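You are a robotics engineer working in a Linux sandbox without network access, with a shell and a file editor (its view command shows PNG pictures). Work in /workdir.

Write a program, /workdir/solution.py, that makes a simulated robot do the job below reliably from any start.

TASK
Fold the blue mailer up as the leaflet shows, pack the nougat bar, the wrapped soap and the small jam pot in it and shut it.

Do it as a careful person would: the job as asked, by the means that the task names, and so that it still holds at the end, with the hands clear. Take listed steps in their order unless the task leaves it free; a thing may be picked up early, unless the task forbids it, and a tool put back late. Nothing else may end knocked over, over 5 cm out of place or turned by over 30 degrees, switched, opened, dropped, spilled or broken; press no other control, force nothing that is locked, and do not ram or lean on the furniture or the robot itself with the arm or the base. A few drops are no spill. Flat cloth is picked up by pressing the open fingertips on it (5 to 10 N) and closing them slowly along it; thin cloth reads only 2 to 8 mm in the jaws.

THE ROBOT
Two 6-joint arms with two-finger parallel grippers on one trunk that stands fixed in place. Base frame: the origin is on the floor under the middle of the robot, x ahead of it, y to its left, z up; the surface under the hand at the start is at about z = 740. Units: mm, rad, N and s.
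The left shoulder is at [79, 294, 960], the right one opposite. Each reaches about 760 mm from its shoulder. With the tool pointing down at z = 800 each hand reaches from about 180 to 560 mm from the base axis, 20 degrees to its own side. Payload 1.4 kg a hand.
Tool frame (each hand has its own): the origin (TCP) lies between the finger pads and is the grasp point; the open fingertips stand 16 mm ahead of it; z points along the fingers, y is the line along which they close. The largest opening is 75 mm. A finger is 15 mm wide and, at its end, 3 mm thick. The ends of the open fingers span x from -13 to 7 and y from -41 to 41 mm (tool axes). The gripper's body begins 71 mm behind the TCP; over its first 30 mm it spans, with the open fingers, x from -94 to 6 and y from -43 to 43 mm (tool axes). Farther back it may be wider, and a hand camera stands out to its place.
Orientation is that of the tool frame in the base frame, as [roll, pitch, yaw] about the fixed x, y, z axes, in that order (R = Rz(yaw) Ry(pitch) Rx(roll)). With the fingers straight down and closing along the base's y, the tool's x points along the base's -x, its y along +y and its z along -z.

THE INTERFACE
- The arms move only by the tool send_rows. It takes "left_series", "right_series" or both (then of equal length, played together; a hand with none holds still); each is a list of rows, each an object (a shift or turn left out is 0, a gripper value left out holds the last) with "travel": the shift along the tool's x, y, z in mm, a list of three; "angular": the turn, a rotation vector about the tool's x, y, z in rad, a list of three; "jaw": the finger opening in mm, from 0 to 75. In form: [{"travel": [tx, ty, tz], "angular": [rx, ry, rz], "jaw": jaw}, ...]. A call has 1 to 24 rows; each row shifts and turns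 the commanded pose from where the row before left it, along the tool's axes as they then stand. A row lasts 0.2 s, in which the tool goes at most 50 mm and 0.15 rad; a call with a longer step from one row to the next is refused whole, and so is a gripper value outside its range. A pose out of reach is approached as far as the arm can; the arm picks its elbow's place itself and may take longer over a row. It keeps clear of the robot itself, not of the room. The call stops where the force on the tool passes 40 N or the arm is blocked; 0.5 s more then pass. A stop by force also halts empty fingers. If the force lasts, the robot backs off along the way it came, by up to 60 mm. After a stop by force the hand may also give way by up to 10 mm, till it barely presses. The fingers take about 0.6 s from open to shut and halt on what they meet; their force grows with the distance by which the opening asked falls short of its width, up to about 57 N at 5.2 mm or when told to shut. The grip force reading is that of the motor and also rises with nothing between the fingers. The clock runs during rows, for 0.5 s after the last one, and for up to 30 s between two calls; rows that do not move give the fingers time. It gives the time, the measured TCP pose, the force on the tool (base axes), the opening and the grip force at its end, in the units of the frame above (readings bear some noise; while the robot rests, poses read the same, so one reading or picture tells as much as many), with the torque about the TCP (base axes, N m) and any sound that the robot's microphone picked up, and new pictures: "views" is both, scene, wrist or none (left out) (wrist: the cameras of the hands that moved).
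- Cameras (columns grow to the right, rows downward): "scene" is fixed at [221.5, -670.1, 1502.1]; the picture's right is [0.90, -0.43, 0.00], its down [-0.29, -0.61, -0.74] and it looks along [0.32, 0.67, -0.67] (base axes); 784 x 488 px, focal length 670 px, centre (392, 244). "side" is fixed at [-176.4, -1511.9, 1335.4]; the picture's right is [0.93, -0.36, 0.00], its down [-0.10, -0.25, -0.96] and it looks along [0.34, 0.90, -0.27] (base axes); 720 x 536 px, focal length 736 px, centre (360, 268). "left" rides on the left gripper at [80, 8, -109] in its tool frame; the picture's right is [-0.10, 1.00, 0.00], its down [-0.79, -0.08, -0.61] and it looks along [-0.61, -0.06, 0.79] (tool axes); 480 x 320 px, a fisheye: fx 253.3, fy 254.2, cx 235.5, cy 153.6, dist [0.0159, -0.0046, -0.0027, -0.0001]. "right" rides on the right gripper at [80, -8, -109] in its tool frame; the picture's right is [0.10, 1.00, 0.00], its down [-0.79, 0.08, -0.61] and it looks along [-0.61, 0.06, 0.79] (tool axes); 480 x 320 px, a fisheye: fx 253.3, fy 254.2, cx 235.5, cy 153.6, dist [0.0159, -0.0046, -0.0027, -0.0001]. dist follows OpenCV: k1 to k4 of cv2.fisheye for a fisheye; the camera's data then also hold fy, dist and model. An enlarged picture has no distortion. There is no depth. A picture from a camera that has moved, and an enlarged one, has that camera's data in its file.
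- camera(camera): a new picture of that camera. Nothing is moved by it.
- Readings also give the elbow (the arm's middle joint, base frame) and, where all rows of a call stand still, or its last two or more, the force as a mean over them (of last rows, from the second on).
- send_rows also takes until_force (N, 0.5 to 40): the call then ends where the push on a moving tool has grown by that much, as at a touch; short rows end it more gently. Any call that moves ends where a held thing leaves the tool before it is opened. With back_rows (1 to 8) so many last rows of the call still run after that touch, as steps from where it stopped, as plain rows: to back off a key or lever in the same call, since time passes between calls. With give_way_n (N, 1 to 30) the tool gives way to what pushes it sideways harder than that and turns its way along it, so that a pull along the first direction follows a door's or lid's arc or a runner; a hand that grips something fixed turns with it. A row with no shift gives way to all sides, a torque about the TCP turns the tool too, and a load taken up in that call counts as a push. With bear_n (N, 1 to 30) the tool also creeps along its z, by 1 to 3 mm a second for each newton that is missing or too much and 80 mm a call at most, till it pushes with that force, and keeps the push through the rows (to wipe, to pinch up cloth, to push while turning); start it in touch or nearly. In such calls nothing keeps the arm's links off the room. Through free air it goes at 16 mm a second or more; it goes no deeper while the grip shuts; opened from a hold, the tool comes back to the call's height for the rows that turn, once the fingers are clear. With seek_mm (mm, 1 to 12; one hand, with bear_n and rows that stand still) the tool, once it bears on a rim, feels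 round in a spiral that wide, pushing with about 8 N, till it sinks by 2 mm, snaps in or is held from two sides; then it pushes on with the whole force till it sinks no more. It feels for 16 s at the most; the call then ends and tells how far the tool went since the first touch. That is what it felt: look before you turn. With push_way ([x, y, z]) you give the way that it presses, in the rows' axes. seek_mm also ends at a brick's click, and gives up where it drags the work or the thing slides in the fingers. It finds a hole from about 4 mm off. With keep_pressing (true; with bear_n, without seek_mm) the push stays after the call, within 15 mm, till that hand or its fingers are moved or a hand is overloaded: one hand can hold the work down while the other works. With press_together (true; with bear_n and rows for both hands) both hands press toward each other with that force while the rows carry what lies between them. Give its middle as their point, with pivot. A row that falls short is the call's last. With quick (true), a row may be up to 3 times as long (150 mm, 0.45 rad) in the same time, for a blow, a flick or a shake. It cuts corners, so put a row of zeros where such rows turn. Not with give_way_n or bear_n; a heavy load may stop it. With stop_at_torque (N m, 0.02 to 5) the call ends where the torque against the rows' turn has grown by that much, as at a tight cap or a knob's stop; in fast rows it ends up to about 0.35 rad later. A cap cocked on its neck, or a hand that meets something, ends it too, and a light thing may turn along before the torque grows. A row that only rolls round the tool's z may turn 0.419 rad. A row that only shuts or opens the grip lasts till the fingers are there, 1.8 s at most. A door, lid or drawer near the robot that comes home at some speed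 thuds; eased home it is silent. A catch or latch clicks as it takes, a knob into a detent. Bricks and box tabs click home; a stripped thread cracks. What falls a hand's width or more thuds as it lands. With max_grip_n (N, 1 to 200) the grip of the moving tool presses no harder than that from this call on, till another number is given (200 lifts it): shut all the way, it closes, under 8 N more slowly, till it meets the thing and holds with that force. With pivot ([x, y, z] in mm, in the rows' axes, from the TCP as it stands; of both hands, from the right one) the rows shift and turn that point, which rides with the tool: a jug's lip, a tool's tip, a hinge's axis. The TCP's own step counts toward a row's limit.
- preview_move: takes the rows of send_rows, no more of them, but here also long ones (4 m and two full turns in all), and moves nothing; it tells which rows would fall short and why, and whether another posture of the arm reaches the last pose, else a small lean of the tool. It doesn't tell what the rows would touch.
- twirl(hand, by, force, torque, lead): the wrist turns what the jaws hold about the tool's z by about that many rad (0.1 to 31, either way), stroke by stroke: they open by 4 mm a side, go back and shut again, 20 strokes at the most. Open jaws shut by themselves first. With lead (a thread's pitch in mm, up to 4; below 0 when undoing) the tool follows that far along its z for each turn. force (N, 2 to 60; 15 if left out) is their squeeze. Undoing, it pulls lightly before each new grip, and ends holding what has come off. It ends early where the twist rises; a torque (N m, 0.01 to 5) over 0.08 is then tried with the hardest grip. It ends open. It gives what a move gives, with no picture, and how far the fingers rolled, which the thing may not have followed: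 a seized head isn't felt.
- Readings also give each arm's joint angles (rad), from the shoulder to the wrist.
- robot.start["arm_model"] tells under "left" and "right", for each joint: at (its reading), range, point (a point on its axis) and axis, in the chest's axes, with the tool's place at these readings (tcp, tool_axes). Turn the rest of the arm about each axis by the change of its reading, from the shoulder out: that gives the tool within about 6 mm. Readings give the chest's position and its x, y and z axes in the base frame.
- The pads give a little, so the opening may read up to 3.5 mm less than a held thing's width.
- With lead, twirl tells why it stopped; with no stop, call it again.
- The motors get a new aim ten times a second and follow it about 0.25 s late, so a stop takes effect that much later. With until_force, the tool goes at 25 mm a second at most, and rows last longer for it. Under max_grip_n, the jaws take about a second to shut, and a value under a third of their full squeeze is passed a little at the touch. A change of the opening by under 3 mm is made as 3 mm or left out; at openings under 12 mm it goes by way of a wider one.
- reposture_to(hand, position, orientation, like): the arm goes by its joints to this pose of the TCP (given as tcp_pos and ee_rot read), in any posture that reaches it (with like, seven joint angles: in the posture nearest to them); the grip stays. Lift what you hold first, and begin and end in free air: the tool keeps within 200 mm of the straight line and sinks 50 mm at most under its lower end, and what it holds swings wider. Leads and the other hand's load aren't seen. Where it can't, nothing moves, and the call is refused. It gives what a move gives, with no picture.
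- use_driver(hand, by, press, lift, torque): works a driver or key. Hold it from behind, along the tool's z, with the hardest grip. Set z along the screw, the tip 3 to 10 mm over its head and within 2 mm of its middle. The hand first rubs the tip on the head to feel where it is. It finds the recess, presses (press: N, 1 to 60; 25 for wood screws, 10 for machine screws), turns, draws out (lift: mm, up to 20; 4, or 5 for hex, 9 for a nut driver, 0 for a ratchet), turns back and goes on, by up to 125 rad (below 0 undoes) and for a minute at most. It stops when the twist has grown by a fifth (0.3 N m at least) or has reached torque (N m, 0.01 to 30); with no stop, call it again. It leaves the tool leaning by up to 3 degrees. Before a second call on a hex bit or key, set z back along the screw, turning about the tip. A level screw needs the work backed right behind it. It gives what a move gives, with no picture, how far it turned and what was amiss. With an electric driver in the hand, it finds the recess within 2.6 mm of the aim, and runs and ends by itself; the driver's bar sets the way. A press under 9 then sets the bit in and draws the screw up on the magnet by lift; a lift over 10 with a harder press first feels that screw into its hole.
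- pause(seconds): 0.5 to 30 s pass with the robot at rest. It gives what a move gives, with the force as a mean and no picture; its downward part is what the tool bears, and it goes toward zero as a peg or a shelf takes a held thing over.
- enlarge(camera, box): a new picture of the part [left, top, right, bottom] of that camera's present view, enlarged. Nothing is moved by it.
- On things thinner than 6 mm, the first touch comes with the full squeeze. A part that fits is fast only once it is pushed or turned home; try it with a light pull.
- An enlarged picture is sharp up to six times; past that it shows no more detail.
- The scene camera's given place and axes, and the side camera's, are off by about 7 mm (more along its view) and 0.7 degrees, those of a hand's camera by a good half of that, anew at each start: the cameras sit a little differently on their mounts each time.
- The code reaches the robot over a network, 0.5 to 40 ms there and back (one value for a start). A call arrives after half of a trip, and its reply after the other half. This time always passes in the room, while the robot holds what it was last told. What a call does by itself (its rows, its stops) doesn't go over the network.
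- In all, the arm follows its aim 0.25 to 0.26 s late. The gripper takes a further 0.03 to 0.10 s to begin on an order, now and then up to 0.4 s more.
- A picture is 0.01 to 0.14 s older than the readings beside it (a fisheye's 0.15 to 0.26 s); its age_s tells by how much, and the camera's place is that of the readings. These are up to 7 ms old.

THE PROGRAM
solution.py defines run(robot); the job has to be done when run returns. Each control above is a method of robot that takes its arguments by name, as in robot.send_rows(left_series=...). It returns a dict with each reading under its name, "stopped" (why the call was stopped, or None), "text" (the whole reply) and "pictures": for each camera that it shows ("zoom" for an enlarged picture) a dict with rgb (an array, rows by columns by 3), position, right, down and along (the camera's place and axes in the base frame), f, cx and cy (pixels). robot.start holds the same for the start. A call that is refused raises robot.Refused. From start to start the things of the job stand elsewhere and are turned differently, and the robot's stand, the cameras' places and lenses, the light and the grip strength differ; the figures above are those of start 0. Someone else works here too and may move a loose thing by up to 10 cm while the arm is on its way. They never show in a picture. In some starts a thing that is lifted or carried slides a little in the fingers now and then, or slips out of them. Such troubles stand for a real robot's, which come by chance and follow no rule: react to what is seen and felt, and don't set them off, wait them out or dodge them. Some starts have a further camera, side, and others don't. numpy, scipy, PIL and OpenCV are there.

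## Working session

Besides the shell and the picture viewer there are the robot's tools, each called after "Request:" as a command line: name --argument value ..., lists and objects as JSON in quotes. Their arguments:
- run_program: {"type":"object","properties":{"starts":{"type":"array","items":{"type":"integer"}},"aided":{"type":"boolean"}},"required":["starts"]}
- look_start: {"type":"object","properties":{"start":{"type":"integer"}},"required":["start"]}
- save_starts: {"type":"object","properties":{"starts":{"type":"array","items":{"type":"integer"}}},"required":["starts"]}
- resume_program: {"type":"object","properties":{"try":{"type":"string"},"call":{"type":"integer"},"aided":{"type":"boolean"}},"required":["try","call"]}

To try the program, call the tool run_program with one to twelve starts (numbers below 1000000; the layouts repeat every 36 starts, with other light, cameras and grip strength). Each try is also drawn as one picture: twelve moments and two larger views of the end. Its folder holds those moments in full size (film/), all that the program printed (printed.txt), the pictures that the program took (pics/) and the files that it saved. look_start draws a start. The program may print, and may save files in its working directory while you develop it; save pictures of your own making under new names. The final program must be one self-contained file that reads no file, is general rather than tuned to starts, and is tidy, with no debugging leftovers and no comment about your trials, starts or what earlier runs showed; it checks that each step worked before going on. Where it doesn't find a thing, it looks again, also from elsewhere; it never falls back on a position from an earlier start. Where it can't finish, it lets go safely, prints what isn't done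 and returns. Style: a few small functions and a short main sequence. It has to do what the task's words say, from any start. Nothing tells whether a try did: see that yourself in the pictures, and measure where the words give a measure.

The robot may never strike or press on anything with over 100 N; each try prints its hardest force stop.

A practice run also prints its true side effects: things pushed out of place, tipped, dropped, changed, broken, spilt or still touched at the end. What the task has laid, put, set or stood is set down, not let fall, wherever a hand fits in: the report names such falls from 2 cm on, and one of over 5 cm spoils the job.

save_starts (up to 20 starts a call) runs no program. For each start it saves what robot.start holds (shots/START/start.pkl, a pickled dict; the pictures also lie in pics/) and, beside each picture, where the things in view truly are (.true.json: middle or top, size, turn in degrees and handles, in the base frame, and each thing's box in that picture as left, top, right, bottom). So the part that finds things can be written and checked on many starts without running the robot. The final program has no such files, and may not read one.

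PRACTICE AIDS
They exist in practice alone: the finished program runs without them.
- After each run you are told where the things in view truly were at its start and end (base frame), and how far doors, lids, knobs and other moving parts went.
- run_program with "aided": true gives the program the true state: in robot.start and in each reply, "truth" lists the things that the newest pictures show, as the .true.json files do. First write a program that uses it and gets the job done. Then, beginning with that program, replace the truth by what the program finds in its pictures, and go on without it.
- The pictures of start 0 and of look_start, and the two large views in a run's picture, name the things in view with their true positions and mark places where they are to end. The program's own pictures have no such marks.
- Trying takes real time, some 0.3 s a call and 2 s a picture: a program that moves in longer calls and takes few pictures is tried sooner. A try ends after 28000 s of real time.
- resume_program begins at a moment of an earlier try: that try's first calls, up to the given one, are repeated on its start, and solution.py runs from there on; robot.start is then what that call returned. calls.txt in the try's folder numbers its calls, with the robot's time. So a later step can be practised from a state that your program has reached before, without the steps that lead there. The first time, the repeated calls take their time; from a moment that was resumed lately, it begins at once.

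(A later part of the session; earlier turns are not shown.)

Request:
run_program --starts '[312,313,314,315,316,317,318,319,320,321,322,323]'

```text
start 312: the program ran to its end; ended at 601 s after 373 calls; force stops 2, the hardest at 40 N; side effects: none; picture: runs/092_start312/film.png
truly, at the start (base frame, mm): blue mailer middle [468.0, -321.0, 741.0], turned -71.0 degrees; nougat bar middle [713.0, 8.0, 748.0], turned 112.0 degrees; blue mailer inside top [472.0, -320.0, 743.0], turned -71.0 degrees; wrapped soap middle [512.0, 6.0, 750.0], turned 34.0 degrees; small jam pot middle [486.0, 124.0, 755.0], turned 117.0 degrees; blue mailer left front ear middle [350.0, -240.0, 741.0], turned to -0.0 degrees (shut 90.0, open 0.0); blue mailer front wall middle [386.0, -349.0, 741.0], turned to 0.0 degrees (shut 90.0, open 0.0); blue mailer left outer wall middle [428.0, -204.0, 741.0], turned to -0.0 degrees (shut 90.0, open 0.0); blue mailer left wall top middle [418.0, -172.0, 741.0], turned to 0.0 degrees (shut 90.0, open 0.0); blue mailer left inner wall middle [407.0, -140.0, 741.0], turned to 0.0 degrees (shut 90.0, open 0.0); blue mailer left back ear middle [512.0, -185.0, 741.0], turned to 0.0 degrees (shut 90.0, open 0.0); blue mailer right front ear middle [424.0, -457.0, 741.0], turned to -0.0 degrees (shut 90.0, open 0.0); blue mailer back wall middle [551.0, -293.0, 741.0], turned to -0.0 degrees (shut 90.0, open 0.0); blue mailer right outer wall middle [508.0, -439.0, 741.0], turned to -0.0 degrees (shut 90.0, open 0.0); blue mailer right wall top middle [518.0, -471.0, 741.0], turned to 0.0 degrees (shut 90.0, open 0.0); blue mailer left lid wing middle [599.0, -167.0, 741.0], turned to 0.0 degrees (shut 90.0, open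 0.0)
truly, at the end (base frame, mm): blue mailer middle [415.0, -86.0, 741.0], turned -88.0 degrees; nougat bar middle [417.0, -89.0, 751.0], turned -179.0 degrees; blue mailer inside top [419.0, -86.0, 743.0], turned -88.0 degrees; wrapped soap middle [425.0, -42.0, 753.0], turned 2.0 degrees; small jam pot middle [409.0, -138.0, 758.0], turned 139.0 degrees; blue mailer right wall top middle [418.0, -176.0, 803.0], turned to 81.6 degrees (shut 90.0, open 0.0); blue mailer right front ear middle [386.0, -177.0, 771.0], turned to 89.5 degrees (shut 90.0, open 0.0); blue mailer right outer wall middle [418.0, -179.0, 772.0], turned to 89.6 degrees (shut 90.0, open 0.0); blue mailer right inner wall middle [418.0, -172.0, 774.0], turned to 97.7 degrees (shut 90.0, open 0.0); blue mailer right lid wing middle [418.0, -167.0, 778.0], turned to 92.7 degrees (shut 90.0, open 0.0); blue mailer right back ear middle [449.0, -175.0, 770.0], turned to 89.5 degrees (shut 90.0, open 0.0); blue mailer front wall middle [359.0, -87.0, 772.0], turned to 89.2 degrees (shut 90.0, open 0.0); blue mailer tuck flap middle [362.0, -87.0, 771.0], turned to 88.4 degrees (shut 90.0, open 0.0); blue mailer lid middle [416.0, -86.0, 800.0], turned to 91.2 degrees (shut 90.0, open 0.0); blue mailer back wall middle [471.0, -84.0, 772.0], turned to 91.2 degrees (shut 90.0, open 0.0); blue mailer left wall top middle [413.0, 4.0, 803.0], turned to 80.1 degrees (shut 90.0, open 0.0)
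truly, parts that move: blue mailer left front ear turns from 90 (shut) to 0 (open) degrees: -0 at the start, -2.8 to 166 on the way, 89.5 at the end; blue mailer front wall turns from 90 (shut) to 0 (open) degrees: 0 at the start, 0 to 137.9 on the way, 89.2 at the end; blue mailer left outer wall turns from 90 (shut) to 0 (open) degrees: -0 at the start, -3.6 to 90.5 on the way, 89.6 at the end; blue mailer left wall top turns from 90 (shut) to 0 (open) degrees: 0 at the start, -0.9 to 80.5 on the way, 80.1 at the end; blue mailer left inner wall turns from 90 (shut) to 0 (open) degrees: 0 at the start, -0.5 to 124.4 on the way, 99.1 at the end; blue mailer left back ear turns from 90 (shut) to 0 (open) degrees: 0 at the start, -1.4 to 172 on the way, 89.5 at the end; blue mailer right front ear turns from 90 (shut) to 0 (open) degrees: -0 at the start, -2.8 to 172 on the way, 89.5 at the end; blue mailer back wall turns from 90 (shut) to 0 (open) degrees: -0 at the start, -1 to 92.4 on the way, 91.2 at the end
The mailer is folded, packed and shut.

start 313: the program ran to its end; ended at 521 s after 321 calls; force stops 0; side effects: none; picture: runs/092_start313/film.png
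truly, at the start (base frame, mm): blue mailer middle [378.0, -53.0, 741.0], turned -72.0 degrees; nougat bar middle [436.0, 246.0, 748.0], turned -145.0 degrees; blue mailer inside top [382.0, -51.0, 743.0], turned -72.0 degrees; wrapped soap middle [343.0, 228.0, 750.0], turned -178.0 degrees; small jam pot middle [263.0, 235.0, 755.0], turned 93.0 degrees; blue mailer front wall middle [295.0, -79.0, 741.0], turned to 0.0 degrees (shut 90.0, open 0.0); blue mailer left front ear middle [261.0, 31.0, 741.0], turned to -0.0 degrees (shut 90.0, open 0.0); blue mailer left outer wall middle [340.0, 65.0, 741.0], turned to -0.0 degrees (shut 90.0, open 0.0); blue mailer left wall top middle [330.0, 98.0, 741.0], turned to 0.0 degrees (shut 90.0, open 0.0); blue mailer left inner wall middle [320.0, 129.0, 741.0], turned to 0.0 degrees (shut 90.0, open 0.0); blue mailer right front ear middle [331.0, -188.0, 741.0], turned to -0.0 degrees (shut 90.0, open 0.0); blue mailer back wall middle [461.0, -26.0, 741.0], turned to -0.0 degrees (shut 90.0, open 0.0); blue mailer left back ear middle [424.0, 83.0, 741.0], turned to 0.0 degrees (shut 90.0, open 0.0); blue mailer right outer wall middle [416.0, -171.0, 741.0], turned to -0.0 degrees (shut 90.0, open 0.0); blue mailer right wall top middle [426.0, -203.0, 741.0], turned to 0.0 degrees (shut 90.0, open 0.0); blue mailer right back ear middle [495.0, -136.0, 741.0], turned to 0.0 degrees (shut 90.0, open 0.0)
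truly, at the end (base frame, mm): blue mailer middle [404.0, -83.0, 741.0], turned -90.0 degrees; nougat bar middle [407.0, -83.0, 751.0], turned 180.0 degrees; blue mailer inside top [408.0, -83.0, 743.0], turned -90.0 degrees; wrapped soap middle [401.0, -39.0, 753.0], turned 180.0 degrees; small jam pot middle [397.0, -130.0, 758.0], turned 170.0 degrees; blue mailer right wall top middle [404.0, -173.0, 803.0], turned to 82.0 degrees (shut 90.0, open 0.0); blue mailer right front ear middle [372.0, -173.0, 771.0], turned to 89.5 degrees (shut 90.0, open 0.0); blue mailer right outer wall middle [404.0, -176.0, 772.0], turned to 89.6 degrees (shut 90.0, open 0.0); blue mailer right inner wall middle [404.0, -169.0, 773.0], turned to 97.2 degrees (shut 90.0, open 0.0); blue mailer right lid wing middle [404.0, -163.0, 778.0], turned to 94.4 degrees (shut 90.0, open 0.0); blue mailer right back ear middle [435.0, -173.0, 770.0], turned to 89.5 degrees (shut 90.0, open 0.0); blue mailer lid middle [404.0, -83.0, 800.0], turned to 91.2 degrees (shut 90.0, open 0.0); blue mailer front wall middle [347.0, -83.0, 772.0], turned to 89.1 degrees (shut 90.0, open 0.0); blue mailer tuck flap middle [350.0, -83.0, 771.0], turned to 88.4 degrees (shut 90.0, open 0.0); blue mailer back wall middle [460.0, -83.0, 772.0], turned to 91.3 degrees (shut 90.0, open 0.0); blue mailer left wall top middle [404.0, 7.0, 803.0], turned to 80.2 degrees (shut 90.0, open 0.0)
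truly, parts that move: blue mailer front wall turns from 90 (shut) to 0 (open) degrees: 0 at the start, 0 to 139.1 on the way, 89.1 at the end; blue mailer left front ear turns from 90 (shut) to 0 (open) degrees: -0 at the start, -4.3 to 164.4 on the way, 89.5 at the end; blue mailer left outer wall turns from 90 (shut) to 0 (open) degrees: -0 at the start, -5.6 to 90.5 on the way, 89.6 at the end; blue mailer left wall top turns from 90 (shut) to 0 (open) degrees: 0 at the start, -1 to 80.3 on the way, 80.2 at the end; blue mailer left inner wall turns from 90 (shut) to 0 (open) degrees: 0 at the start, -0.5 to 124.9 on the way, 99 at the end; blue mailer right front ear turns from 90 (shut) to 0 (open) degrees: -0 at the start, -4.3 to 172 on the way, 89.5 at the end; blue mailer back wall turns from 90 (shut) to 0 (open) degrees: -0 at the start, -2.1 to 92.4 on the way, 91.3 at the end; blue mailer left back ear turns from 90 (shut) to 0 (open) degrees: 0 at the start, -0.2 to 171.5 on the way, 89.5 at the end
The mailer is folded, packed and shut.

start 314: the program ran to its end; ended at 547 s after 343 calls; force stops 0; side effects: none; picture: runs/092_start314/film.png
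truly, at the start (base frame, mm): blue mailer middle [363.0, -165.0, 741.0], turned -90.0 degrees; nougat bar middle [685.0, 118.0, 748.0], turned 179.0 degrees; blue mailer inside top [367.0, -165.0, 743.0], turned -90.0 degrees; wrapped soap middle [355.0, 151.0, 750.0], turned -17.0 degrees; small jam pot middle [492.0, 150.0, 755.0], turned -62.0 degrees; blue mailer front wall middle [276.0, -165.0, 741.0], turned to 0.0 degrees (shut 90.0, open 0.0); blue mailer left front ear middle [277.0, -50.0, 741.0], turned to -0.0 degrees (shut 90.0, open 0.0); blue mailer right front ear middle [277.0, -279.0, 741.0], turned to -0.0 degrees (shut 90.0, open 0.0); blue mailer left outer wall middle [363.0, -41.0, 741.0], turned to -0.0 degrees (shut 90.0, open 0.0); blue mailer right outer wall middle [363.0, -289.0, 741.0], turned to -0.0 degrees (shut 90.0, open 0.0); blue mailer back wall middle [450.0, -165.0, 741.0], turned to -0.0 degrees (shut 90.0, open 0.0); blue mailer left wall top middle [363.0, -7.0, 741.0], turned to 0.0 degrees (shut 90.0, open 0.0); blue mailer right wall top middle [363.0, -322.0, 741.0], turned to 0.0 degrees (shut 90.0, open 0.0); blue mailer left back ear middle [449.0, -50.0, 741.0], turned to 0.0 degrees (shut 90.0, open 0.0); blue mailer left inner wall middle [363.0, 27.0, 741.0], turned to 0.0 degrees (shut 90.0, open 0.0); blue mailer right back ear middle [449.0, -279.0, 741.0], turned to 0.0 degrees (shut 90.0, open 0.0)
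truly, at the end (base frame, mm): blue mailer middle [391.0, -83.0, 741.0], turned -90.0 degrees; nougat bar middle [396.0, -83.0, 751.0], turned 179.0 degrees; blue mailer inside top [395.0, -83.0, 743.0], turned -90.0 degrees; wrapped soap middle [397.0, -38.0, 753.0], turned -2.0 degrees; small jam pot middle [385.0, -132.0, 758.0], turned -43.0 degrees; blue mailer right wall top middle [390.0, -173.0, 803.0], turned to 82.2 degrees (shut 90.0, open 0.0); blue mailer right front ear middle [359.0, -172.0, 771.0], turned to 89.5 degrees (shut 90.0, open 0.0); blue mailer right outer wall middle [390.0, -176.0, 772.0], turned to 89.6 degrees (shut 90.0, open 0.0); blue mailer right inner wall middle [391.0, -169.0, 773.0], turned to 97.1 degrees (shut 90.0, open 0.0); blue mailer right lid wing middle [391.0, -164.0, 778.0], turned to 92.1 degrees (shut 90.0, open 0.0); blue mailer right back ear middle [421.0, -173.0, 770.0], turned to 89.5 degrees (shut 90.0, open 0.0); blue mailer lid middle [391.0, -83.0, 800.0], turned to 91.2 degrees (shut 90.0, open 0.0); blue mailer front wall middle [334.0, -82.0, 772.0], turned to 89.1 degrees (shut 90.0, open 0.0); blue mailer tuck flap middle [337.0, -82.0, 771.0], turned to 88.4 degrees (shut 90.0, open 0.0); blue mailer back wall middle [447.0, -83.0, 772.0], turned to 91.3 degrees (shut 90.0, open 0.0); blue mailer left wall top middle [391.0, 8.0, 803.0], turned to 80.3 degrees (shut 90.0, open 0.0)
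truly, parts that move: blue mailer front wall turns from 90 (shut) to 0 (open) degrees: 0 at the start, 0 to 137.5 on the way, 89.1 at the end; blue mailer left front ear turns from 90 (shut) to 0 (open) degrees: -0 at the start, -2.1 to 166.5 on the way, 89.5 at the end; blue mailer right front ear turns from 90 (shut) to 0 (open) degrees: -0 at the start, -2.1 to 172 on the way, 89.5 at the end; blue mailer left outer wall turns from 90 (shut) to 0 (open) degrees: -0 at the start, -3.6 to 90.5 on the way, 89.6 at the end; blue mailer right outer wall turns from 90 (shut) to 0 (open) degrees: -0 at the start, -1.3 to 90.4 on the way, 89.6 at the end; blue mailer back wall turns from 90 (shut) to 0 (open) degrees: -0 at the start, -2.1 to 91.6 on the way, 91.3 at the end; blue mailer left wall top turns from 90 (shut) to 0 (open) degrees: 0 at the start, -1 to 80.5 on the way, 80.3 at the end; blue mailer right wall top turns from 90 (shut) to 0 (open) degrees: 0 at the start, 0 to 99.3 on the way, 82.2 at the end
The mailer is folded, packed and shut.

start 315: the program ran to its end; ended at 567 s after 353 calls; force stops 0; side effects: none; picture: runs/092_start315/film.png
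truly, at the start (base frame, mm): blue mailer middle [424.0, -146.0, 741.0], turned -40.0 degrees; nougat bar middle [572.0, 187.0, 748.0], turned 148.0 degrees; blue mailer inside top [426.0, -143.0, 743.0], turned -40.0 degrees; wrapped soap middle [340.0, 123.0, 750.0], turned 9.0 degrees; small jam pot middle [447.0, 122.0, 755.0], turned -174.0 degrees; blue mailer left front ear middle [281.0, -137.0, 741.0], turned to -0.0 degrees (shut 90.0, open 0.0); blue mailer left outer wall middle [329.0, -66.0, 741.0], turned to -0.0 degrees (shut 90.0, open 0.0); blue mailer left wall top middle [303.0, -44.0, 741.0], turned to 0.0 degrees (shut 90.0, open 0.0); blue mailer left inner wall middle [278.0, -23.0, 741.0], turned to 0.0 degrees (shut 90.0, open 0.0); blue mailer front wall middle [368.0, -212.0, 741.0], turned to 0.0 degrees (shut 90.0, open 0.0); blue mailer left back ear middle [391.0, -6.0, 741.0], turned to 0.0 degrees (shut 90.0, open 0.0); blue mailer back wall middle [480.0, -79.0, 741.0], turned to -0.0 degrees (shut 90.0, open 0.0); blue mailer right front ear middle [456.0, -285.0, 741.0], turned to -0.0 degrees (shut 90.0, open 0.0); blue mailer left lid wing middle [455.0, 54.0, 741.0], turned to 0.0 degrees (shut 90.0, open 0.0); blue mailer right outer wall middle [518.0, -226.0, 741.0], turned to -0.0 degrees (shut 90.0, open 0.0); blue mailer lid middle [535.0, -14.0, 741.0], turned to -0.0 degrees (shut 90.0, open 0.0)
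truly, at the end (base frame, mm): blue mailer middle [395.0, -83.0, 741.0], turned -91.0 degrees; nougat bar middle [397.0, -82.0, 751.0], turned 178.0 degrees; blue mailer inside top [399.0, -83.0, 743.0], turned -91.0 degrees; wrapped soap middle [391.0, -36.0, 753.0], turned -4.0 degrees; small jam pot middle [389.0, -131.0, 758.0], turned -142.0 degrees; blue mailer right wall top middle [393.0, -173.0, 803.0], turned to 80.3 degrees (shut 90.0, open 0.0); blue mailer right front ear middle [361.0, -172.0, 771.0], turned to 89.5 degrees (shut 90.0, open 0.0); blue mailer right outer wall middle [393.0, -177.0, 772.0], turned to 89.6 degrees (shut 90.0, open 0.0); blue mailer right inner wall middle [393.0, -169.0, 774.0], turned to 98.9 degrees (shut 90.0, open 0.0); blue mailer right lid wing middle [394.0, -164.0, 778.0], turned to 93.5 degrees (shut 90.0, open 0.0); blue mailer right back ear middle [424.0, -174.0, 770.0], turned to 89.5 degrees (shut 90.0, open 0.0); blue mailer lid middle [395.0, -83.0, 800.0], turned to 91.2 degrees (shut 90.0, open 0.0); blue mailer front wall middle [338.0, -82.0, 772.0], turned to 89.1 degrees (shut 90.0, open 0.0); blue mailer tuck flap middle [341.0, -82.0, 771.0], turned to 88.4 degrees (shut 90.0, open 0.0); blue mailer back wall middle [451.0, -84.0, 772.0], turned to 91.3 degrees (shut 90.0, open 0.0); blue mailer left wall top middle [397.0, 7.0, 803.0], turned to 80.6 degrees (shut 90.0, open 0.0)
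truly, parts that move: blue mailer left front ear turns from 90 (shut) to 0 (open) degrees: -0 at the start, -2.7 to 166.1 on the way, 89.5 at the end; blue mailer left outer wall turns from 90 (shut) to 0 (open) degrees: -0 at the start, -3.8 to 90.5 on the way, 89.6 at the end; blue mailer left wall top turns from 90 (shut) to 0 (open) degrees: 0 at the start, -0.4 to 80.7 on the way, 80.6 at the end; blue mailer left inner wall turns from 90 (shut) to 0 (open) degrees: 0 at the start, 0 to 124.2 on the way, 98.6 at the end; blue mailer front wall turns from 90 (shut) to 0 (open) degrees: 0 at the start, 0 to 138.3 on the way, 89.1 at the end; blue mailer left back ear turns from 90 (shut) to 0 (open) degrees: 0 at the start, -0.8 to 172 on the way, 89.5 at the end; blue mailer back wall turns from 90 (shut) to 0 (open) degrees: -0 at the start, -1.3 to 91.6 on the way, 91.3 at the end; blue mailer right front ear turns from 90 (shut) to 0 (open) degrees: -0 at the start, -2.8 to 172 on the way, 89.5 at the end
The mailer is folded, packed and shut.

start 316: the program ran to its end; ended at 524 s after 326 calls; force stops 0; side effects: none; picture: runs/092_start316/film.png
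truly, at the start (base frame, mm): blue mailer middle [446.0, -189.0, 741.0], turned -73.0 degrees; nougat bar middle [519.0, 48.0, 748.0], turned -75.0 degrees; blue mailer inside top [450.0, -188.0, 743.0], turned -73.0 degrees; wrapped soap middle [701.0, 28.0, 750.0], turned -56.0 degrees; small jam pot middle [445.0, 53.0, 755.0], turned -178.0 degrees; blue mailer front wall middle [363.0, -214.0, 741.0], turned to 0.0 degrees (shut 90.0, open 0.0); blue mailer left front ear middle [331.0, -104.0, 741.0], turned to -0.0 degrees (shut 90.0, open 0.0); blue mailer left outer wall middle [410.0, -70.0, 742.0], turned to 0.0 degrees (shut 90.0, open 0.0); blue mailer left wall top middle [401.0, -38.0, 742.0], turned to 0.0 degrees (shut 90.0, open 0.0); blue mailer right front ear middle [398.0, -324.0, 742.0], turned to 0.0 degrees (shut 90.0, open 0.0); blue mailer left inner wall middle [391.0, -6.0, 742.0], turned to 0.0 degrees (shut 90.0, open 0.0); blue mailer back wall middle [530.0, -164.0, 742.0], turned to -0.0 degrees (shut 90.0, open 0.0); blue mailer left back ear middle [495.0, -54.0, 741.0], turned to 0.0 degrees (shut 90.0, open 0.0); blue mailer right outer wall middle [482.0, -308.0, 742.0], turned to 0.0 degrees (shut 90.0, open 0.0); blue mailer right wall top middle [492.0, -340.0, 742.0], turned to 0.0 degrees (shut 90.0, open 0.0); blue mailer right back ear middle [562.0, -274.0, 742.0], turned to 0.0 degrees (shut 90.0, open 0.0)
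truly, at the end (base frame, mm): blue mailer middle [399.0, -90.0, 741.0], turned -91.0 degrees; nougat bar middle [401.0, -91.0, 751.0], turned -1.0 degrees; blue mailer inside top [403.0, -90.0, 743.0], turned -91.0 degrees; wrapped soap middle [403.0, -50.0, 753.0], turned -1.0 degrees; small jam pot middle [392.0, -138.0, 758.0], turned -146.0 degrees; blue mailer right wall top middle [398.0, -180.0, 803.0], turned to 81.1 degrees (shut 90.0, open 0.0); blue mailer right front ear middle [366.0, -180.0, 771.0], turned to 89.5 degrees (shut 90.0, open 0.0); blue mailer right outer wall middle [398.0, -183.0, 772.0], turned to 89.6 degrees (shut 90.0, open 0.0); blue mailer right inner wall middle [398.0, -176.0, 774.0], turned to 98.1 degrees (shut 90.0, open 0.0); blue mailer right lid wing middle [399.0, -170.0, 778.0], turned to 93.6 degrees (shut 90.0, open 0.0); blue mailer right back ear middle [429.0, -180.0, 770.0], turned to 89.5 degrees (shut 90.0, open 0.0); blue mailer lid middle [399.0, -90.0, 800.0], turned to 91.2 degrees (shut 90.0, open 0.0); blue mailer front wall middle [342.0, -89.0, 772.0], turned to 89.1 degrees (shut 90.0, open 0.0); blue mailer tuck flap middle [345.0, -89.0, 771.0], turned to 88.4 degrees (shut 90.0, open 0.0); blue mailer back wall middle [455.0, -90.0, 772.0], turned to 91.2 degrees (shut 90.0, open 0.0); blue mailer left wall top middle [400.0, 0.0, 803.0], turned to 79.9 degrees (shut 90.0, open 0.0)
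truly, parts that move: blue mailer front wall turns from 90 (shut) to 0 (open) degrees: 0 at the start, 0 to 137.7 on the way, 89.1 at the end; blue mailer left front ear turns from 90 (shut) to 0 (open) degrees: -0 at the start, -2.1 to 165.8 on the way, 89.5 at the end; blue mailer left outer wall turns from 90 (shut) to 0 (open) degrees: 0 at the start, -4.7 to 90.5 on the way, 89.6 at the end; blue mailer left wall top turns from 90 (shut) to 0 (open) degrees: 0 at the start, -1 to 80.7 on the way, 79.9 at the end; blue mailer right front ear turns from 90 (shut) to 0 (open) degrees: 0 at the start, -2.3 to 172 on the way, 89.5 at the end; blue mailer left inner wall turns from 90 (shut) to 0 (open) degrees: 0 at the start, -0.5 to 124.7 on the way, 99.3 at the end; blue mailer back wall turns from 90 (shut) to 0 (open) degrees: -0 at the start, -0.5 to 91.3 on the way, 91.2 at the end; blue mailer left back ear turns from 90 (shut) to 0 (open) degrees: 0 at the start, -0.6 to 172 on the way, 89.5 at the end
The mailer is folded, packed and shut.

start 317: the program ran to its end; ended at 357 s after 230 calls; force stops 1, the hardest at 40 N; side effects: none; picture: runs/092_start317/film.png
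truly, at the start (base frame, mm): blue mailer middle [480.0, -230.0, 741.0], turned -83.0 degrees; nougat bar middle [700.0, 3.0, 748.0], turned -179.0 degrees; blue mailer inside top [484.0, -230.0, 743.0], turned -83.0 degrees; wrapped soap middle [390.0, 33.0, 750.0], turned -30.0 degrees; small jam pot middle [517.0, 113.0, 755.0], turned 152.0 degrees; blue mailer front wall middle [394.0, -241.0, 741.0], turned to 0.0 degrees (shut 90.0, open 0.0); blue mailer left front ear middle [381.0, -127.0, 741.0], turned to -0.0 degrees (shut 90.0, open 0.0); blue mailer right front ear middle [409.0, -355.0, 741.0], turned to -0.0 degrees (shut 90.0, open 0.0); blue mailer left outer wall middle [465.0, -107.0, 741.0], turned to -0.0 degrees (shut 90.0, open 0.0); blue mailer right outer wall middle [495.0, -353.0, 741.0], turned to -0.0 degrees (shut 90.0, open 0.0); blue mailer left wall top middle [460.0, -73.0, 741.0], turned to 0.0 degrees (shut 90.0, open 0.0); blue mailer left inner wall middle [456.0, -40.0, 741.0], turned to 0.0 degrees (shut 90.0, open 0.0); blue mailer back wall middle [566.0, -220.0, 741.0], turned to -0.0 degrees (shut 90.0, open 0.0); blue mailer right wall top middle [499.0, -387.0, 741.0], turned to 0.0 degrees (shut 90.0, open 0.0); blue mailer left back ear middle [551.0, -106.0, 741.0], turned to 0.0 degrees (shut 90.0, open 0.0); blue mailer right inner wall middle [503.0, -420.0, 741.0], turned to 0.0 degrees (shut 90.0, open 0.0)
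truly, at the end (base frame, mm): blue mailer middle [410.0, -178.0, 741.0], turned -102.0 degrees; nougat bar middle [700.0, 3.0, 748.0], turned -179.0 degrees; blue mailer inside top [414.0, -179.0, 743.0], turned -102.0 degrees; wrapped soap middle [390.0, 33.0, 750.0], turned -30.0 degrees; small jam pot middle [517.0, 113.0, 755.0], turned 152.0 degrees; blue mailer right lid wing middle [449.0, -294.0, 858.0], turned to -0.1 degrees (shut 90.0, open 0.0); blue mailer right wall top middle [391.0, -267.0, 803.0], turned to 80.5 degrees (shut 90.0, open 0.0); blue mailer right front ear middle [359.0, -260.0, 772.0], turned to 89.5 degrees (shut 90.0, open 0.0); blue mailer right outer wall middle [391.0, -270.0, 772.0], turned to 89.6 degrees (shut 90.0, open 0.0); blue mailer right inner wall middle [392.0, -263.0, 774.0], turned to 98.8 degrees (shut 90.0, open 0.0); blue mailer right back ear middle [424.0, -273.0, 772.0], turned to 89.5 degrees (shut 90.0, open 0.0); blue mailer tuck flap middle [475.0, -192.0, 939.0], turned to 0.4 degrees (shut 90.0, open 0.0); blue mailer lid middle [471.0, -191.0, 857.0], turned to 0.2 degrees (shut 90.0, open 0.0); blue mailer front wall middle [353.0, -166.0, 772.0], turned to 86.9 degrees (shut 90.0, open 0.0); blue mailer back wall middle [467.0, -190.0, 772.0], turned to 87.0 degrees (shut 90.0, open 0.0); blue mailer left front ear middle [397.0, -82.0, 772.0], turned to 87.7 degrees (shut 90.0, open 0.0)
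truly, parts that move: blue mailer front wall turns from 90 (shut) to 0 (open) degrees: 0 at the start, 0 to 138.3 on the way, 86.9 at the end; blue mailer left front ear turns from 90 (shut) to 0 (open) degrees: -0 at the start, -2.8 to 166.8 on the way, 87.7 at the end; blue mailer right front ear turns from 90 (shut) to 0 (open) degrees: -0 at the start, -2.8 to 172 on the way, 89.5 at the end; blue mailer left outer wall turns from 90 (shut) to 0 (open) degrees: -0 at the start, -4.3 to 90.5 on the way, 51.9 at the end; blue mailer right outer wall turns from 90 (shut) to 0 (open) degrees: -0 at the start, -1.3 to 90.4 on the way, 89.6 at the end; blue mailer left wall top turns from 90 (shut) to 0 (open) degrees: 0 at the start, -0.8 to 70.7 on the way, 38.1 at the end; blue mailer left inner wall turns from 90 (shut) to 0 (open) degrees: 0 at the start, -0.4 to 124.7 on the way, 72.3 at the end; blue mailer back wall turns from 90 (shut) to 0 (open) degrees: -0 at the start, -1.9 to 92.4 on the way, 87 at the end
Stopped: the left hand met something. Not done: folding it, packing the goods, shutting the lid

start 318: the program ran to its end; ended at 532 s after 334 calls; force stops 1, the hardest at 40 N; side effects: none; picture: runs/092_start318/film.png
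truly, at the start (base frame, mm): blue mailer middle [416.0, -180.0, 741.0], turned -72.0 degrees; nougat bar middle [581.0, 104.0, 748.0], turned -57.0 degrees; blue mailer inside top [420.0, -179.0, 743.0], turned -72.0 degrees; wrapped soap middle [493.0, 86.0, 750.0], turned -165.0 degrees; small jam pot middle [389.0, 103.0, 755.0], turned 106.0 degrees; blue mailer left front ear middle [300.0, -97.0, 741.0], turned to -0.0 degrees (shut 90.0, open 0.0); blue mailer front wall middle [334.0, -206.0, 741.0], turned to 0.0 degrees (shut 90.0, open 0.0); blue mailer left outer wall middle [379.0, -62.0, 741.0], turned to -0.0 degrees (shut 90.0, open 0.0); blue mailer left wall top middle [369.0, -30.0, 741.0], turned to 0.0 degrees (shut 90.0, open 0.0); blue mailer left inner wall middle [358.0, 2.0, 741.0], turned to 0.0 degrees (shut 90.0, open 0.0); blue mailer right front ear middle [370.0, -316.0, 741.0], turned to -0.0 degrees (shut 90.0, open 0.0); blue mailer left back ear middle [463.0, -45.0, 741.0], turned to 0.0 degrees (shut 90.0, open 0.0); blue mailer back wall middle [500.0, -154.0, 741.0], turned to -0.0 degrees (shut 90.0, open 0.0); blue mailer right outer wall middle [454.0, -298.0, 741.0], turned to -0.0 degrees (shut 90.0, open 0.0); blue mailer right wall top middle [464.0, -330.0, 741.0], turned to 0.0 degrees (shut 90.0, open 0.0); blue mailer right back ear middle [533.0, -264.0, 741.0], turned to 0.0 degrees (shut 90.0, open 0.0)
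truly, at the end (base frame, mm): blue mailer middle [391.0, -85.0, 741.0], turned -90.0 degrees; nougat bar middle [397.0, -85.0, 751.0], turned 0.0 degrees; blue mailer inside top [395.0, -85.0, 743.0], turned -90.0 degrees; wrapped soap middle [395.0, -42.0, 753.0], turned 177.0 degrees; small jam pot middle [388.0, -133.0, 758.0], turned 136.0 degrees; blue mailer right wall top middle [391.0, -175.0, 803.0], turned to 81.1 degrees (shut 90.0, open 0.0); blue mailer right front ear middle [359.0, -175.0, 771.0], turned to 89.5 degrees (shut 90.0, open 0.0); blue mailer right outer wall middle [391.0, -178.0, 772.0], turned to 89.6 degrees (shut 90.0, open 0.0); blue mailer right inner wall middle [391.0, -171.0, 774.0], turned to 98.2 degrees (shut 90.0, open 0.0); blue mailer right lid wing middle [391.0, -166.0, 778.0], turned to 92.7 degrees (shut 90.0, open 0.0); blue mailer right back ear middle [422.0, -175.0, 770.0], turned to 89.5 degrees (shut 90.0, open 0.0); blue mailer lid middle [392.0, -85.0, 800.0], turned to 91.2 degrees (shut 90.0, open 0.0); blue mailer front wall middle [334.0, -85.0, 772.0], turned to 89.1 degrees (shut 90.0, open 0.0); blue mailer tuck flap middle [337.0, -85.0, 771.0], turned to 88.4 degrees (shut 90.0, open 0.0); blue mailer back wall middle [447.0, -85.0, 772.0], turned to 91.2 degrees (shut 90.0, open 0.0); blue mailer left wall top middle [392.0, 5.0, 803.0], turned to 79.9 degrees (shut 90.0, open 0.0)
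truly, parts that move: blue mailer left front ear turns from 90 (shut) to 0 (open) degrees: -0 at the start, -2.8 to 164.3 on the way, 89.5 at the end; blue mailer front wall turns from 90 (shut) to 0 (open) degrees: 0 at the start, 0 to 138.3 on the way, 89.1 at the end; blue mailer left outer wall turns from 90 (shut) to 0 (open) degrees: -0 at the start, -4.4 to 90.5 on the way, 89.6 at the end; blue mailer left wall top turns from 90 (shut) to 0 (open) degrees: 0 at the start, -0.5 to 80.3 on the way, 79.9 at the end; blue mailer left inner wall turns from 90 (shut) to 0 (open) degrees: 0 at the start, -0.1 to 124.2 on the way, 99.3 at the end; blue mailer right front ear turns from 90 (shut) to 0 (open) degrees: -0 at the start, -2.8 to 172 on the way, 89.5 at the end; blue mailer left back ear turns from 90 (shut) to 0 (open) degrees: 0 at the start, -0.7 to 171.9 on the way, 89.5 at the end; blue mailer back wall turns from 90 (shut) to 0 (open) degrees: -0 at the start, -1.6 to 92.1 on the way, 91.2 at the end
The mailer is folded, packed and shut.

start 319: the program ran to its end; ended at 559 s after 350 calls; force stops 1, the hardest at 40 N; side effects: none; picture: runs/092_start319/film.png
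truly, at the start (base frame, mm): blue mailer middle [470.0, -162.0, 741.0], turned -65.0 degrees; nougat bar middle [624.0, 239.0, 748.0], turned 172.0 degrees; blue mailer inside top [474.0, -160.0, 743.0], turned -65.0 degrees; wrapped soap middle [580.0, 126.0, 750.0], turned -58.0 degrees; small jam pot middle [476.0, 186.0, 755.0], turned 5.0 degrees; blue mailer left front ear middle [343.0, -95.0, 741.0], turned to -0.0 degrees (shut 90.0, open 0.0); blue mailer front wall middle [391.0, -199.0, 741.0], turned to 0.0 degrees (shut 90.0, open 0.0); blue mailer left outer wall middle [417.0, -50.0, 741.0], turned to -0.0 degrees (shut 90.0, open 0.0); blue mailer left wall top middle [402.0, -19.0, 741.0], turned to 0.0 degrees (shut 90.0, open 0.0); blue mailer left inner wall middle [388.0, 11.0, 741.0], turned to 0.0 degrees (shut 90.0, open 0.0); blue mailer left back ear middle [498.0, -21.0, 741.0], turned to 0.0 degrees (shut 90.0, open 0.0); blue mailer right front ear middle [442.0, -302.0, 741.0], turned to -0.0 degrees (shut 90.0, open 0.0); blue mailer back wall middle [549.0, -125.0, 741.0], turned to -0.0 degrees (shut 90.0, open 0.0); blue mailer right outer wall middle [523.0, -274.0, 741.0], turned to -0.0 degrees (shut 90.0, open 0.0); blue mailer right wall top middle [537.0, -305.0, 741.0], turned to 0.0 degrees (shut 90.0, open 0.0); blue mailer left lid wing middle [582.0, 6.0, 741.0], turned to 0.0 degrees (shut 90.0, open 0.0)
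truly, at the end (base frame, mm): blue mailer middle [406.0, -79.0, 741.0], turned -90.0 degrees; nougat bar middle [409.0, -79.0, 751.0], turned 180.0 degrees; blue mailer inside top [410.0, -79.0, 743.0], turned -90.0 degrees; wrapped soap middle [410.0, -36.0, 753.0], turned 0.0 degrees; small jam pot middle [404.0, -125.0, 758.0], turned 20.0 degrees; blue mailer right wall top middle [407.0, -169.0, 803.0], turned to 80.5 degrees (shut 90.0, open 0.0); blue mailer right front ear middle [375.0, -170.0, 771.0], turned to 89.5 degrees (shut 90.0, open 0.0); blue mailer right outer wall middle [407.0, -173.0, 772.0], turned to 89.6 degrees (shut 90.0, open 0.0); blue mailer right inner wall middle [407.0, -166.0, 774.0], turned to 98.7 degrees (shut 90.0, open 0.0); blue mailer right lid wing middle [408.0, -160.0, 778.0], turned to 93.5 degrees (shut 90.0, open 0.0); blue mailer right back ear middle [438.0, -169.0, 770.0], turned to 89.5 degrees (shut 90.0, open 0.0); blue mailer front wall middle [350.0, -80.0, 772.0], turned to 89.1 degrees (shut 90.0, open 0.0); blue mailer lid middle [407.0, -79.0, 800.0], turned to 91.2 degrees (shut 90.0, open 0.0); blue mailer tuck flap middle [353.0, -80.0, 771.0], turned to 88.4 degrees (shut 90.0, open 0.0); blue mailer back wall middle [462.0, -79.0, 772.0], turned to 91.2 degrees (shut 90.0, open 0.0); blue mailer left wall top middle [406.0, 11.0, 803.0], turned to 80.0 degrees (shut 90.0, open 0.0)
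truly, parts that move: blue mailer left front ear turns from 90 (shut) to 0 (open) degrees: -0 at the start, -2.6 to 165.6 on the way, 89.5 at the end; blue mailer front wall turns from 90 (shut) to 0 (open) degrees: 0 at the start, 0 to 138.1 on the way, 89.1 at the end; blue mailer left outer wall turns from 90 (shut) to 0 (open) degrees: -0 at the start, -3.9 to 90.5 on the way, 89.6 at the end; blue mailer left wall top turns from 90 (shut) to 0 (open) degrees: 0 at the start, -0.6 to 80.3 on the way, 80 at the end; blue mailer left inner wall turns from 90 (shut) to 0 (open) degrees: 0 at the start, -0.2 to 124.7 on the way, 99.2 at the end; blue mailer left back ear turns from 90 (shut) to 0 (open) degrees: 0 at the start, -1 to 171 on the way, 89.5 at the end; blue mailer right front ear turns from 90 (shut) to 0 (open) degrees: -0 at the start, -2.6 to 172 on the way, 89.5 at the end; blue mailer back wall turns from 90 (shut) to 0 (open) degrees: -0 at the start, -1.7 to 92.3 on the way, 91.2 at the end
The mailer is folded, packed and shut.

start 320: the program ran to its end; ended at 519 s after 323 calls; force stops 1, the hardest at 40 N; side effects: none; picture: runs/092_start320/film.png
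truly, at the start (base frame, mm): blue mailer middle [352.0, -162.0, 741.0], turned -102.0 degrees; nougat bar middle [567.0, 146.0, 748.0], turned -50.0 degrees; blue mailer inside top [356.0, -163.0, 743.0], turned -102.0 degrees; wrapped soap middle [366.0, 173.0, 750.0], turned -132.0 degrees; small jam pot middle [274.0, 244.0, 755.0], turned 48.0 degrees; blue mailer front wall middle [267.0, -143.0, 741.0], turned to 0.0 degrees (shut 90.0, open 0.0); blue mailer left inner wall middle [393.0, 25.0, 741.0], turned to 0.0 degrees (shut 90.0, open 0.0); blue mailer left front ear middle [293.0, -31.0, 741.0], turned to -0.0 degrees (shut 90.0, open 0.0); blue mailer left outer wall middle [379.0, -41.0, 741.0], turned to -0.0 degrees (shut 90.0, open 0.0); blue mailer left wall top middle [386.0, -8.0, 741.0], turned to 0.0 degrees (shut 90.0, open 0.0); blue mailer right front ear middle [243.0, -256.0, 741.0], turned to -0.0 degrees (shut 90.0, open 0.0); blue mailer back wall middle [437.0, -181.0, 741.0], turned to -0.0 degrees (shut 90.0, open 0.0); blue mailer right outer wall middle [325.0, -283.0, 741.0], turned to -0.0 degrees (shut 90.0, open 0.0); blue mailer left back ear middle [460.0, -68.0, 741.0], turned to 0.0 degrees (shut 90.0, open 0.0); blue mailer right wall top middle [318.0, -316.0, 741.0], turned to 0.0 degrees (shut 90.0, open 0.0); blue mailer right back ear middle [411.0, -293.0, 741.0], turned to 0.0 degrees (shut 90.0, open 0.0)
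truly, at the end (base frame, mm): blue mailer middle [397.0, -89.0, 741.0], turned -90.0 degrees; nougat bar middle [402.0, -88.0, 751.0], turned -1.0 degrees; blue mailer inside top [401.0, -89.0, 743.0], turned -90.0 degrees; wrapped soap middle [401.0, -44.0, 753.0], turned 180.0 degrees; small jam pot middle [392.0, -135.0, 758.0], turned 121.0 degrees; blue mailer right wall top middle [397.0, -179.0, 803.0], turned to 81.5 degrees (shut 90.0, open 0.0); blue mailer right front ear middle [365.0, -178.0, 771.0], turned to 89.5 degrees (shut 90.0, open 0.0); blue mailer right outer wall middle [397.0, -182.0, 772.0], turned to 89.6 degrees (shut 90.0, open 0.0); blue mailer right inner wall middle [397.0, -175.0, 774.0], turned to 97.8 degrees (shut 90.0, open 0.0); blue mailer right lid wing middle [397.0, -170.0, 778.0], turned to 92.0 degrees (shut 90.0, open 0.0); blue mailer right back ear middle [427.0, -179.0, 770.0], turned to 89.5 degrees (shut 90.0, open 0.0); blue mailer lid middle [397.0, -89.0, 800.0], turned to 91.2 degrees (shut 90.0, open 0.0); blue mailer front wall middle [340.0, -88.0, 772.0], turned to 89.1 degrees (shut 90.0, open 0.0); blue mailer tuck flap middle [343.0, -88.0, 771.0], turned to 88.4 degrees (shut 90.0, open 0.0); blue mailer back wall middle [453.0, -89.0, 772.0], turned to 91.2 degrees (shut 90.0, open 0.0); blue mailer left wall top middle [398.0, 2.0, 803.0], turned to 79.5 degrees (shut 90.0, open 0.0)
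truly, parts that move: blue mailer front wall turns from 90 (shut) to 0 (open) degrees: 0 at the start, 0 to 137.7 on the way, 89.1 at the end; blue mailer left inner wall turns from 90 (shut) to 0 (open) degrees: 0 at the start, 0 to 125 on the way, 99.7 at the end; blue mailer left front ear turns from 90 (shut) to 0 (open) degrees: -0 at the start, -2.7 to 165.9 on the way, 89.5 at the end; blue mailer left outer wall turns from 90 (shut) to 0 (open) degrees: -0 at the start, -3.1 to 90.5 on the way, 89.6 at the end; blue mailer left wall top turns from 90 (shut) to 0 (open) degrees: 0 at the start, -0.1 to 79.8 on the way, 79.5 at the end; blue mailer right front ear turns from 90 (shut) to 0 (open) degrees: -0 at the start, -2.7 to 172 on the way, 89.5 at the end; blue mailer back wall turns from 90 (shut) to 0 (open) degrees: -0 at the start, -0.9 to 92.4 on the way, 91.2 at the end; blue mailer right outer wall turns from 90 (shut) to 0 (open) degrees: -0 at the start, -1.1 to 90.4 on the way, 89.6 at the end
The mailer is folded, packed and shut.

start 321: the program ran to its end; ended at 240 s after 154 calls; force stops 0; side effects: none; picture: runs/092_start321/film.png
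truly, at the start (base frame, mm): blue mailer middle [352.0, -233.0, 741.0], turned -112.0 degrees; nougat bar middle [465.0, 32.0, 748.0], turned 20.0 degrees; blue mailer inside top [356.0, -235.0, 743.0], turned -112.0 degrees; wrapped soap middle [586.0, 8.0, 750.0], turned 45.0 degrees; small jam pot middle [321.0, 22.0, 755.0], turned 31.0 degrees; blue mailer front wall middle [272.0, -201.0, 741.0], turned to 0.0 degrees (shut 90.0, open 0.0); blue mailer left outer wall middle [398.0, -118.0, 741.0], turned to -0.0 degrees (shut 90.0, open 0.0); blue mailer left front ear middle [315.0, -95.0, 741.0], turned to -0.0 degrees (shut 90.0, open 0.0); blue mailer back wall middle [433.0, -265.0, 741.0], turned to -0.0 degrees (shut 90.0, open 0.0); blue mailer left wall top middle [411.0, -86.0, 741.0], turned to 0.0 degrees (shut 90.0, open 0.0); blue mailer right front ear middle [230.0, -308.0, 741.0], turned to -0.0 degrees (shut 90.0, open 0.0); blue mailer right outer wall middle [307.0, -348.0, 741.0], turned to -0.0 degrees (shut 90.0, open 0.0); blue mailer left back ear middle [475.0, -158.0, 741.0], turned to 0.0 degrees (shut 90.0, open 0.0); blue mailer right back ear middle [390.0, -371.0, 741.0], turned to 0.0 degrees (shut 90.0, open 0.0); blue mailer left inner wall middle [423.0, -55.0, 741.0], turned to 0.0 degrees (shut 90.0, open 0.0); blue mailer right wall top middle [294.0, -380.0, 741.0], turned to 0.0 degrees (shut 90.0, open 0.0)
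truly, at the end (base frame, mm): blue mailer middle [385.0, -184.0, 741.0], turned -116.0 degrees; nougat bar middle [487.0, 57.0, 748.0], turned 7.0 degrees; blue mailer inside top [389.0, -186.0, 743.0], turned -116.0 degrees; wrapped soap middle [586.0, 8.0, 750.0], turned 45.0 degrees; small jam pot middle [321.0, 22.0, 755.0], turned 31.0 degrees; blue mailer right lid wing middle [420.0, -318.0, 853.0], turned to 0.1 degrees (shut 90.0, open 0.0); blue mailer right inner wall middle [300.0, -355.0, 744.0], turned to 1.2 degrees (shut 90.0, open 0.0); blue mailer right wall top middle [315.0, -325.0, 742.0], turned to 1.2 degrees (shut 90.0, open 0.0); blue mailer right back ear middle [393.0, -316.0, 769.0], turned to -1.3 degrees (shut 90.0, open 0.0); blue mailer right front ear middle [270.0, -255.0, 767.0], turned to -1.3 degrees (shut 90.0, open 0.0); blue mailer right outer wall middle [330.0, -295.0, 742.0], turned to 0.4 degrees (shut 90.0, open 0.0); blue mailer tuck flap middle [488.0, -235.0, 930.0], turned to 1.3 degrees (shut 90.0, open 0.0); blue mailer lid middle [467.0, -224.0, 852.0], turned to 0.1 degrees (shut 90.0, open 0.0); blue mailer back wall middle [444.0, -213.0, 771.0], turned to 72.6 degrees (shut 90.0, open 0.0); blue mailer front wall middle [322.0, -152.0, 768.0], turned to 61.5 degrees (shut 90.0, open 0.0); blue mailer left lid wing middle [513.0, -131.0, 853.0], turned to 0.0 degrees (shut 90.0, open 0.0)
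truly, parts that move: blue mailer front wall turns from 90 (shut) to 0 (open) degrees: 0 at the start, 0 to 137.5 on the way, 61.5 at the end; blue mailer left outer wall turns from 90 (shut) to 0 (open) degrees: -0 at the start, -4.1 to 90.4 on the way, 49.9 at the end; blue mailer left front ear turns from 90 (shut) to 0 (open) degrees: -0 at the start, -2.1 to 165.6 on the way, 87.5 at the end; blue mailer back wall turns from 90 (shut) to 0 (open) degrees: -0 at the start, -2.2 to 91.3 on the way, 72.6 at the end; blue mailer left wall top turns from 90 (shut) to 0 (open) degrees: 0 at the start, -0.6 to 51.8 on the way, 30.4 at the end; blue mailer right front ear turns from 90 (shut) to 0 (open) degrees: -0 at the start, -2.1 to -0 on the way, -1.3 at the end; blue mailer right outer wall turns from 90 (shut) to 0 (open) degrees: -0 at the start, -1.2 to 2.3 on the way, 0.4 at the end; blue mailer left back ear turns from 90 (shut) to 0 (open) degrees: 0 at the start, -0.9 to 172 on the way, 86.6 at the end
Stopped: the left wall did not roll over. Not done: folding it, packing the goods, shutting the lid

start 322: the program ran to its end; ended at 553 s after 346 calls; force stops 0; side effects: none; picture: runs/092_start322/film.png
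truly, at the start (base frame, mm): blue mailer middle [350.0, -266.0, 741.0], turned -77.0 degrees; nougat bar middle [335.0, 14.0, 748.0], turned 176.0 degrees; blue mailer inside top [354.0, -265.0, 743.0], turned -77.0 degrees; wrapped soap middle [580.0, 0.0, 750.0], turned 98.0 degrees; small jam pot middle [492.0, 96.0, 755.0], turned -47.0 degrees; blue mailer front wall middle [265.0, -285.0, 741.0], turned to 0.0 degrees (shut 90.0, open 0.0); blue mailer left front ear middle [241.0, -173.0, 741.0], turned to -0.0 degrees (shut 90.0, open 0.0); blue mailer left outer wall middle [323.0, -145.0, 741.0], turned to -0.0 degrees (shut 90.0, open 0.0); blue mailer back wall middle [435.0, -247.0, 741.0], turned to -0.0 degrees (shut 90.0, open 0.0); blue mailer left wall top middle [316.0, -112.0, 741.0], turned to 0.0 degrees (shut 90.0, open 0.0); blue mailer left back ear middle [409.0, -135.0, 741.0], turned to 0.0 degrees (shut 90.0, open 0.0); blue mailer right front ear middle [291.0, -397.0, 741.0], turned to -0.0 degrees (shut 90.0, open 0.0); blue mailer right outer wall middle [377.0, -387.0, 741.0], turned to -0.0 degrees (shut 90.0, open 0.0); blue mailer left inner wall middle [308.0, -79.0, 741.0], turned to 0.0 degrees (shut 90.0, open 0.0); blue mailer right back ear middle [459.0, -360.0, 741.0], turned to 0.0 degrees (shut 90.0, open 0.0); blue mailer right wall top middle [384.0, -420.0, 741.0], turned to 0.0 degrees (shut 90.0, open 0.0)
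truly, at the end (base frame, mm): blue mailer middle [395.0, -83.0, 741.0], turned -91.0 degrees; nougat bar middle [400.0, -85.0, 751.0], turned 179.0 degrees; blue mailer inside top [399.0, -83.0, 743.0], turned -91.0 degrees; wrapped soap middle [399.0, -42.0, 753.0], turned 178.0 degrees; small jam pot middle [390.0, -129.0, 758.0], turned -24.0 degrees; blue mailer right wall top middle [394.0, -173.0, 803.0], turned to 81.8 degrees (shut 90.0, open 0.0); blue mailer right front ear middle [362.0, -173.0, 771.0], turned to 89.5 degrees (shut 90.0, open 0.0); blue mailer right outer wall middle [394.0, -177.0, 772.0], turned to 89.6 degrees (shut 90.0, open 0.0); blue mailer right inner wall middle [394.0, -170.0, 773.0], turned to 97.4 degrees (shut 90.0, open 0.0); blue mailer right lid wing middle [394.0, -161.0, 778.0], turned to 101.1 degrees (shut 90.0, open 0.0); blue mailer right back ear middle [424.0, -174.0, 770.0], turned to 89.5 degrees (shut 90.0, open 0.0); blue mailer lid middle [395.0, -83.0, 800.0], turned to 91.2 degrees (shut 90.0, open 0.0); blue mailer front wall middle [338.0, -83.0, 772.0], turned to 89.1 degrees (shut 90.0, open 0.0); blue mailer tuck flap middle [341.0, -83.0, 771.0], turned to 88.4 degrees (shut 90.0, open 0.0); blue mailer back wall middle [450.0, -84.0, 772.0], turned to 91.2 degrees (shut 90.0, open 0.0); blue mailer left wall top middle [396.0, 7.0, 803.0], turned to 80.2 degrees (shut 90.0, open 0.0)
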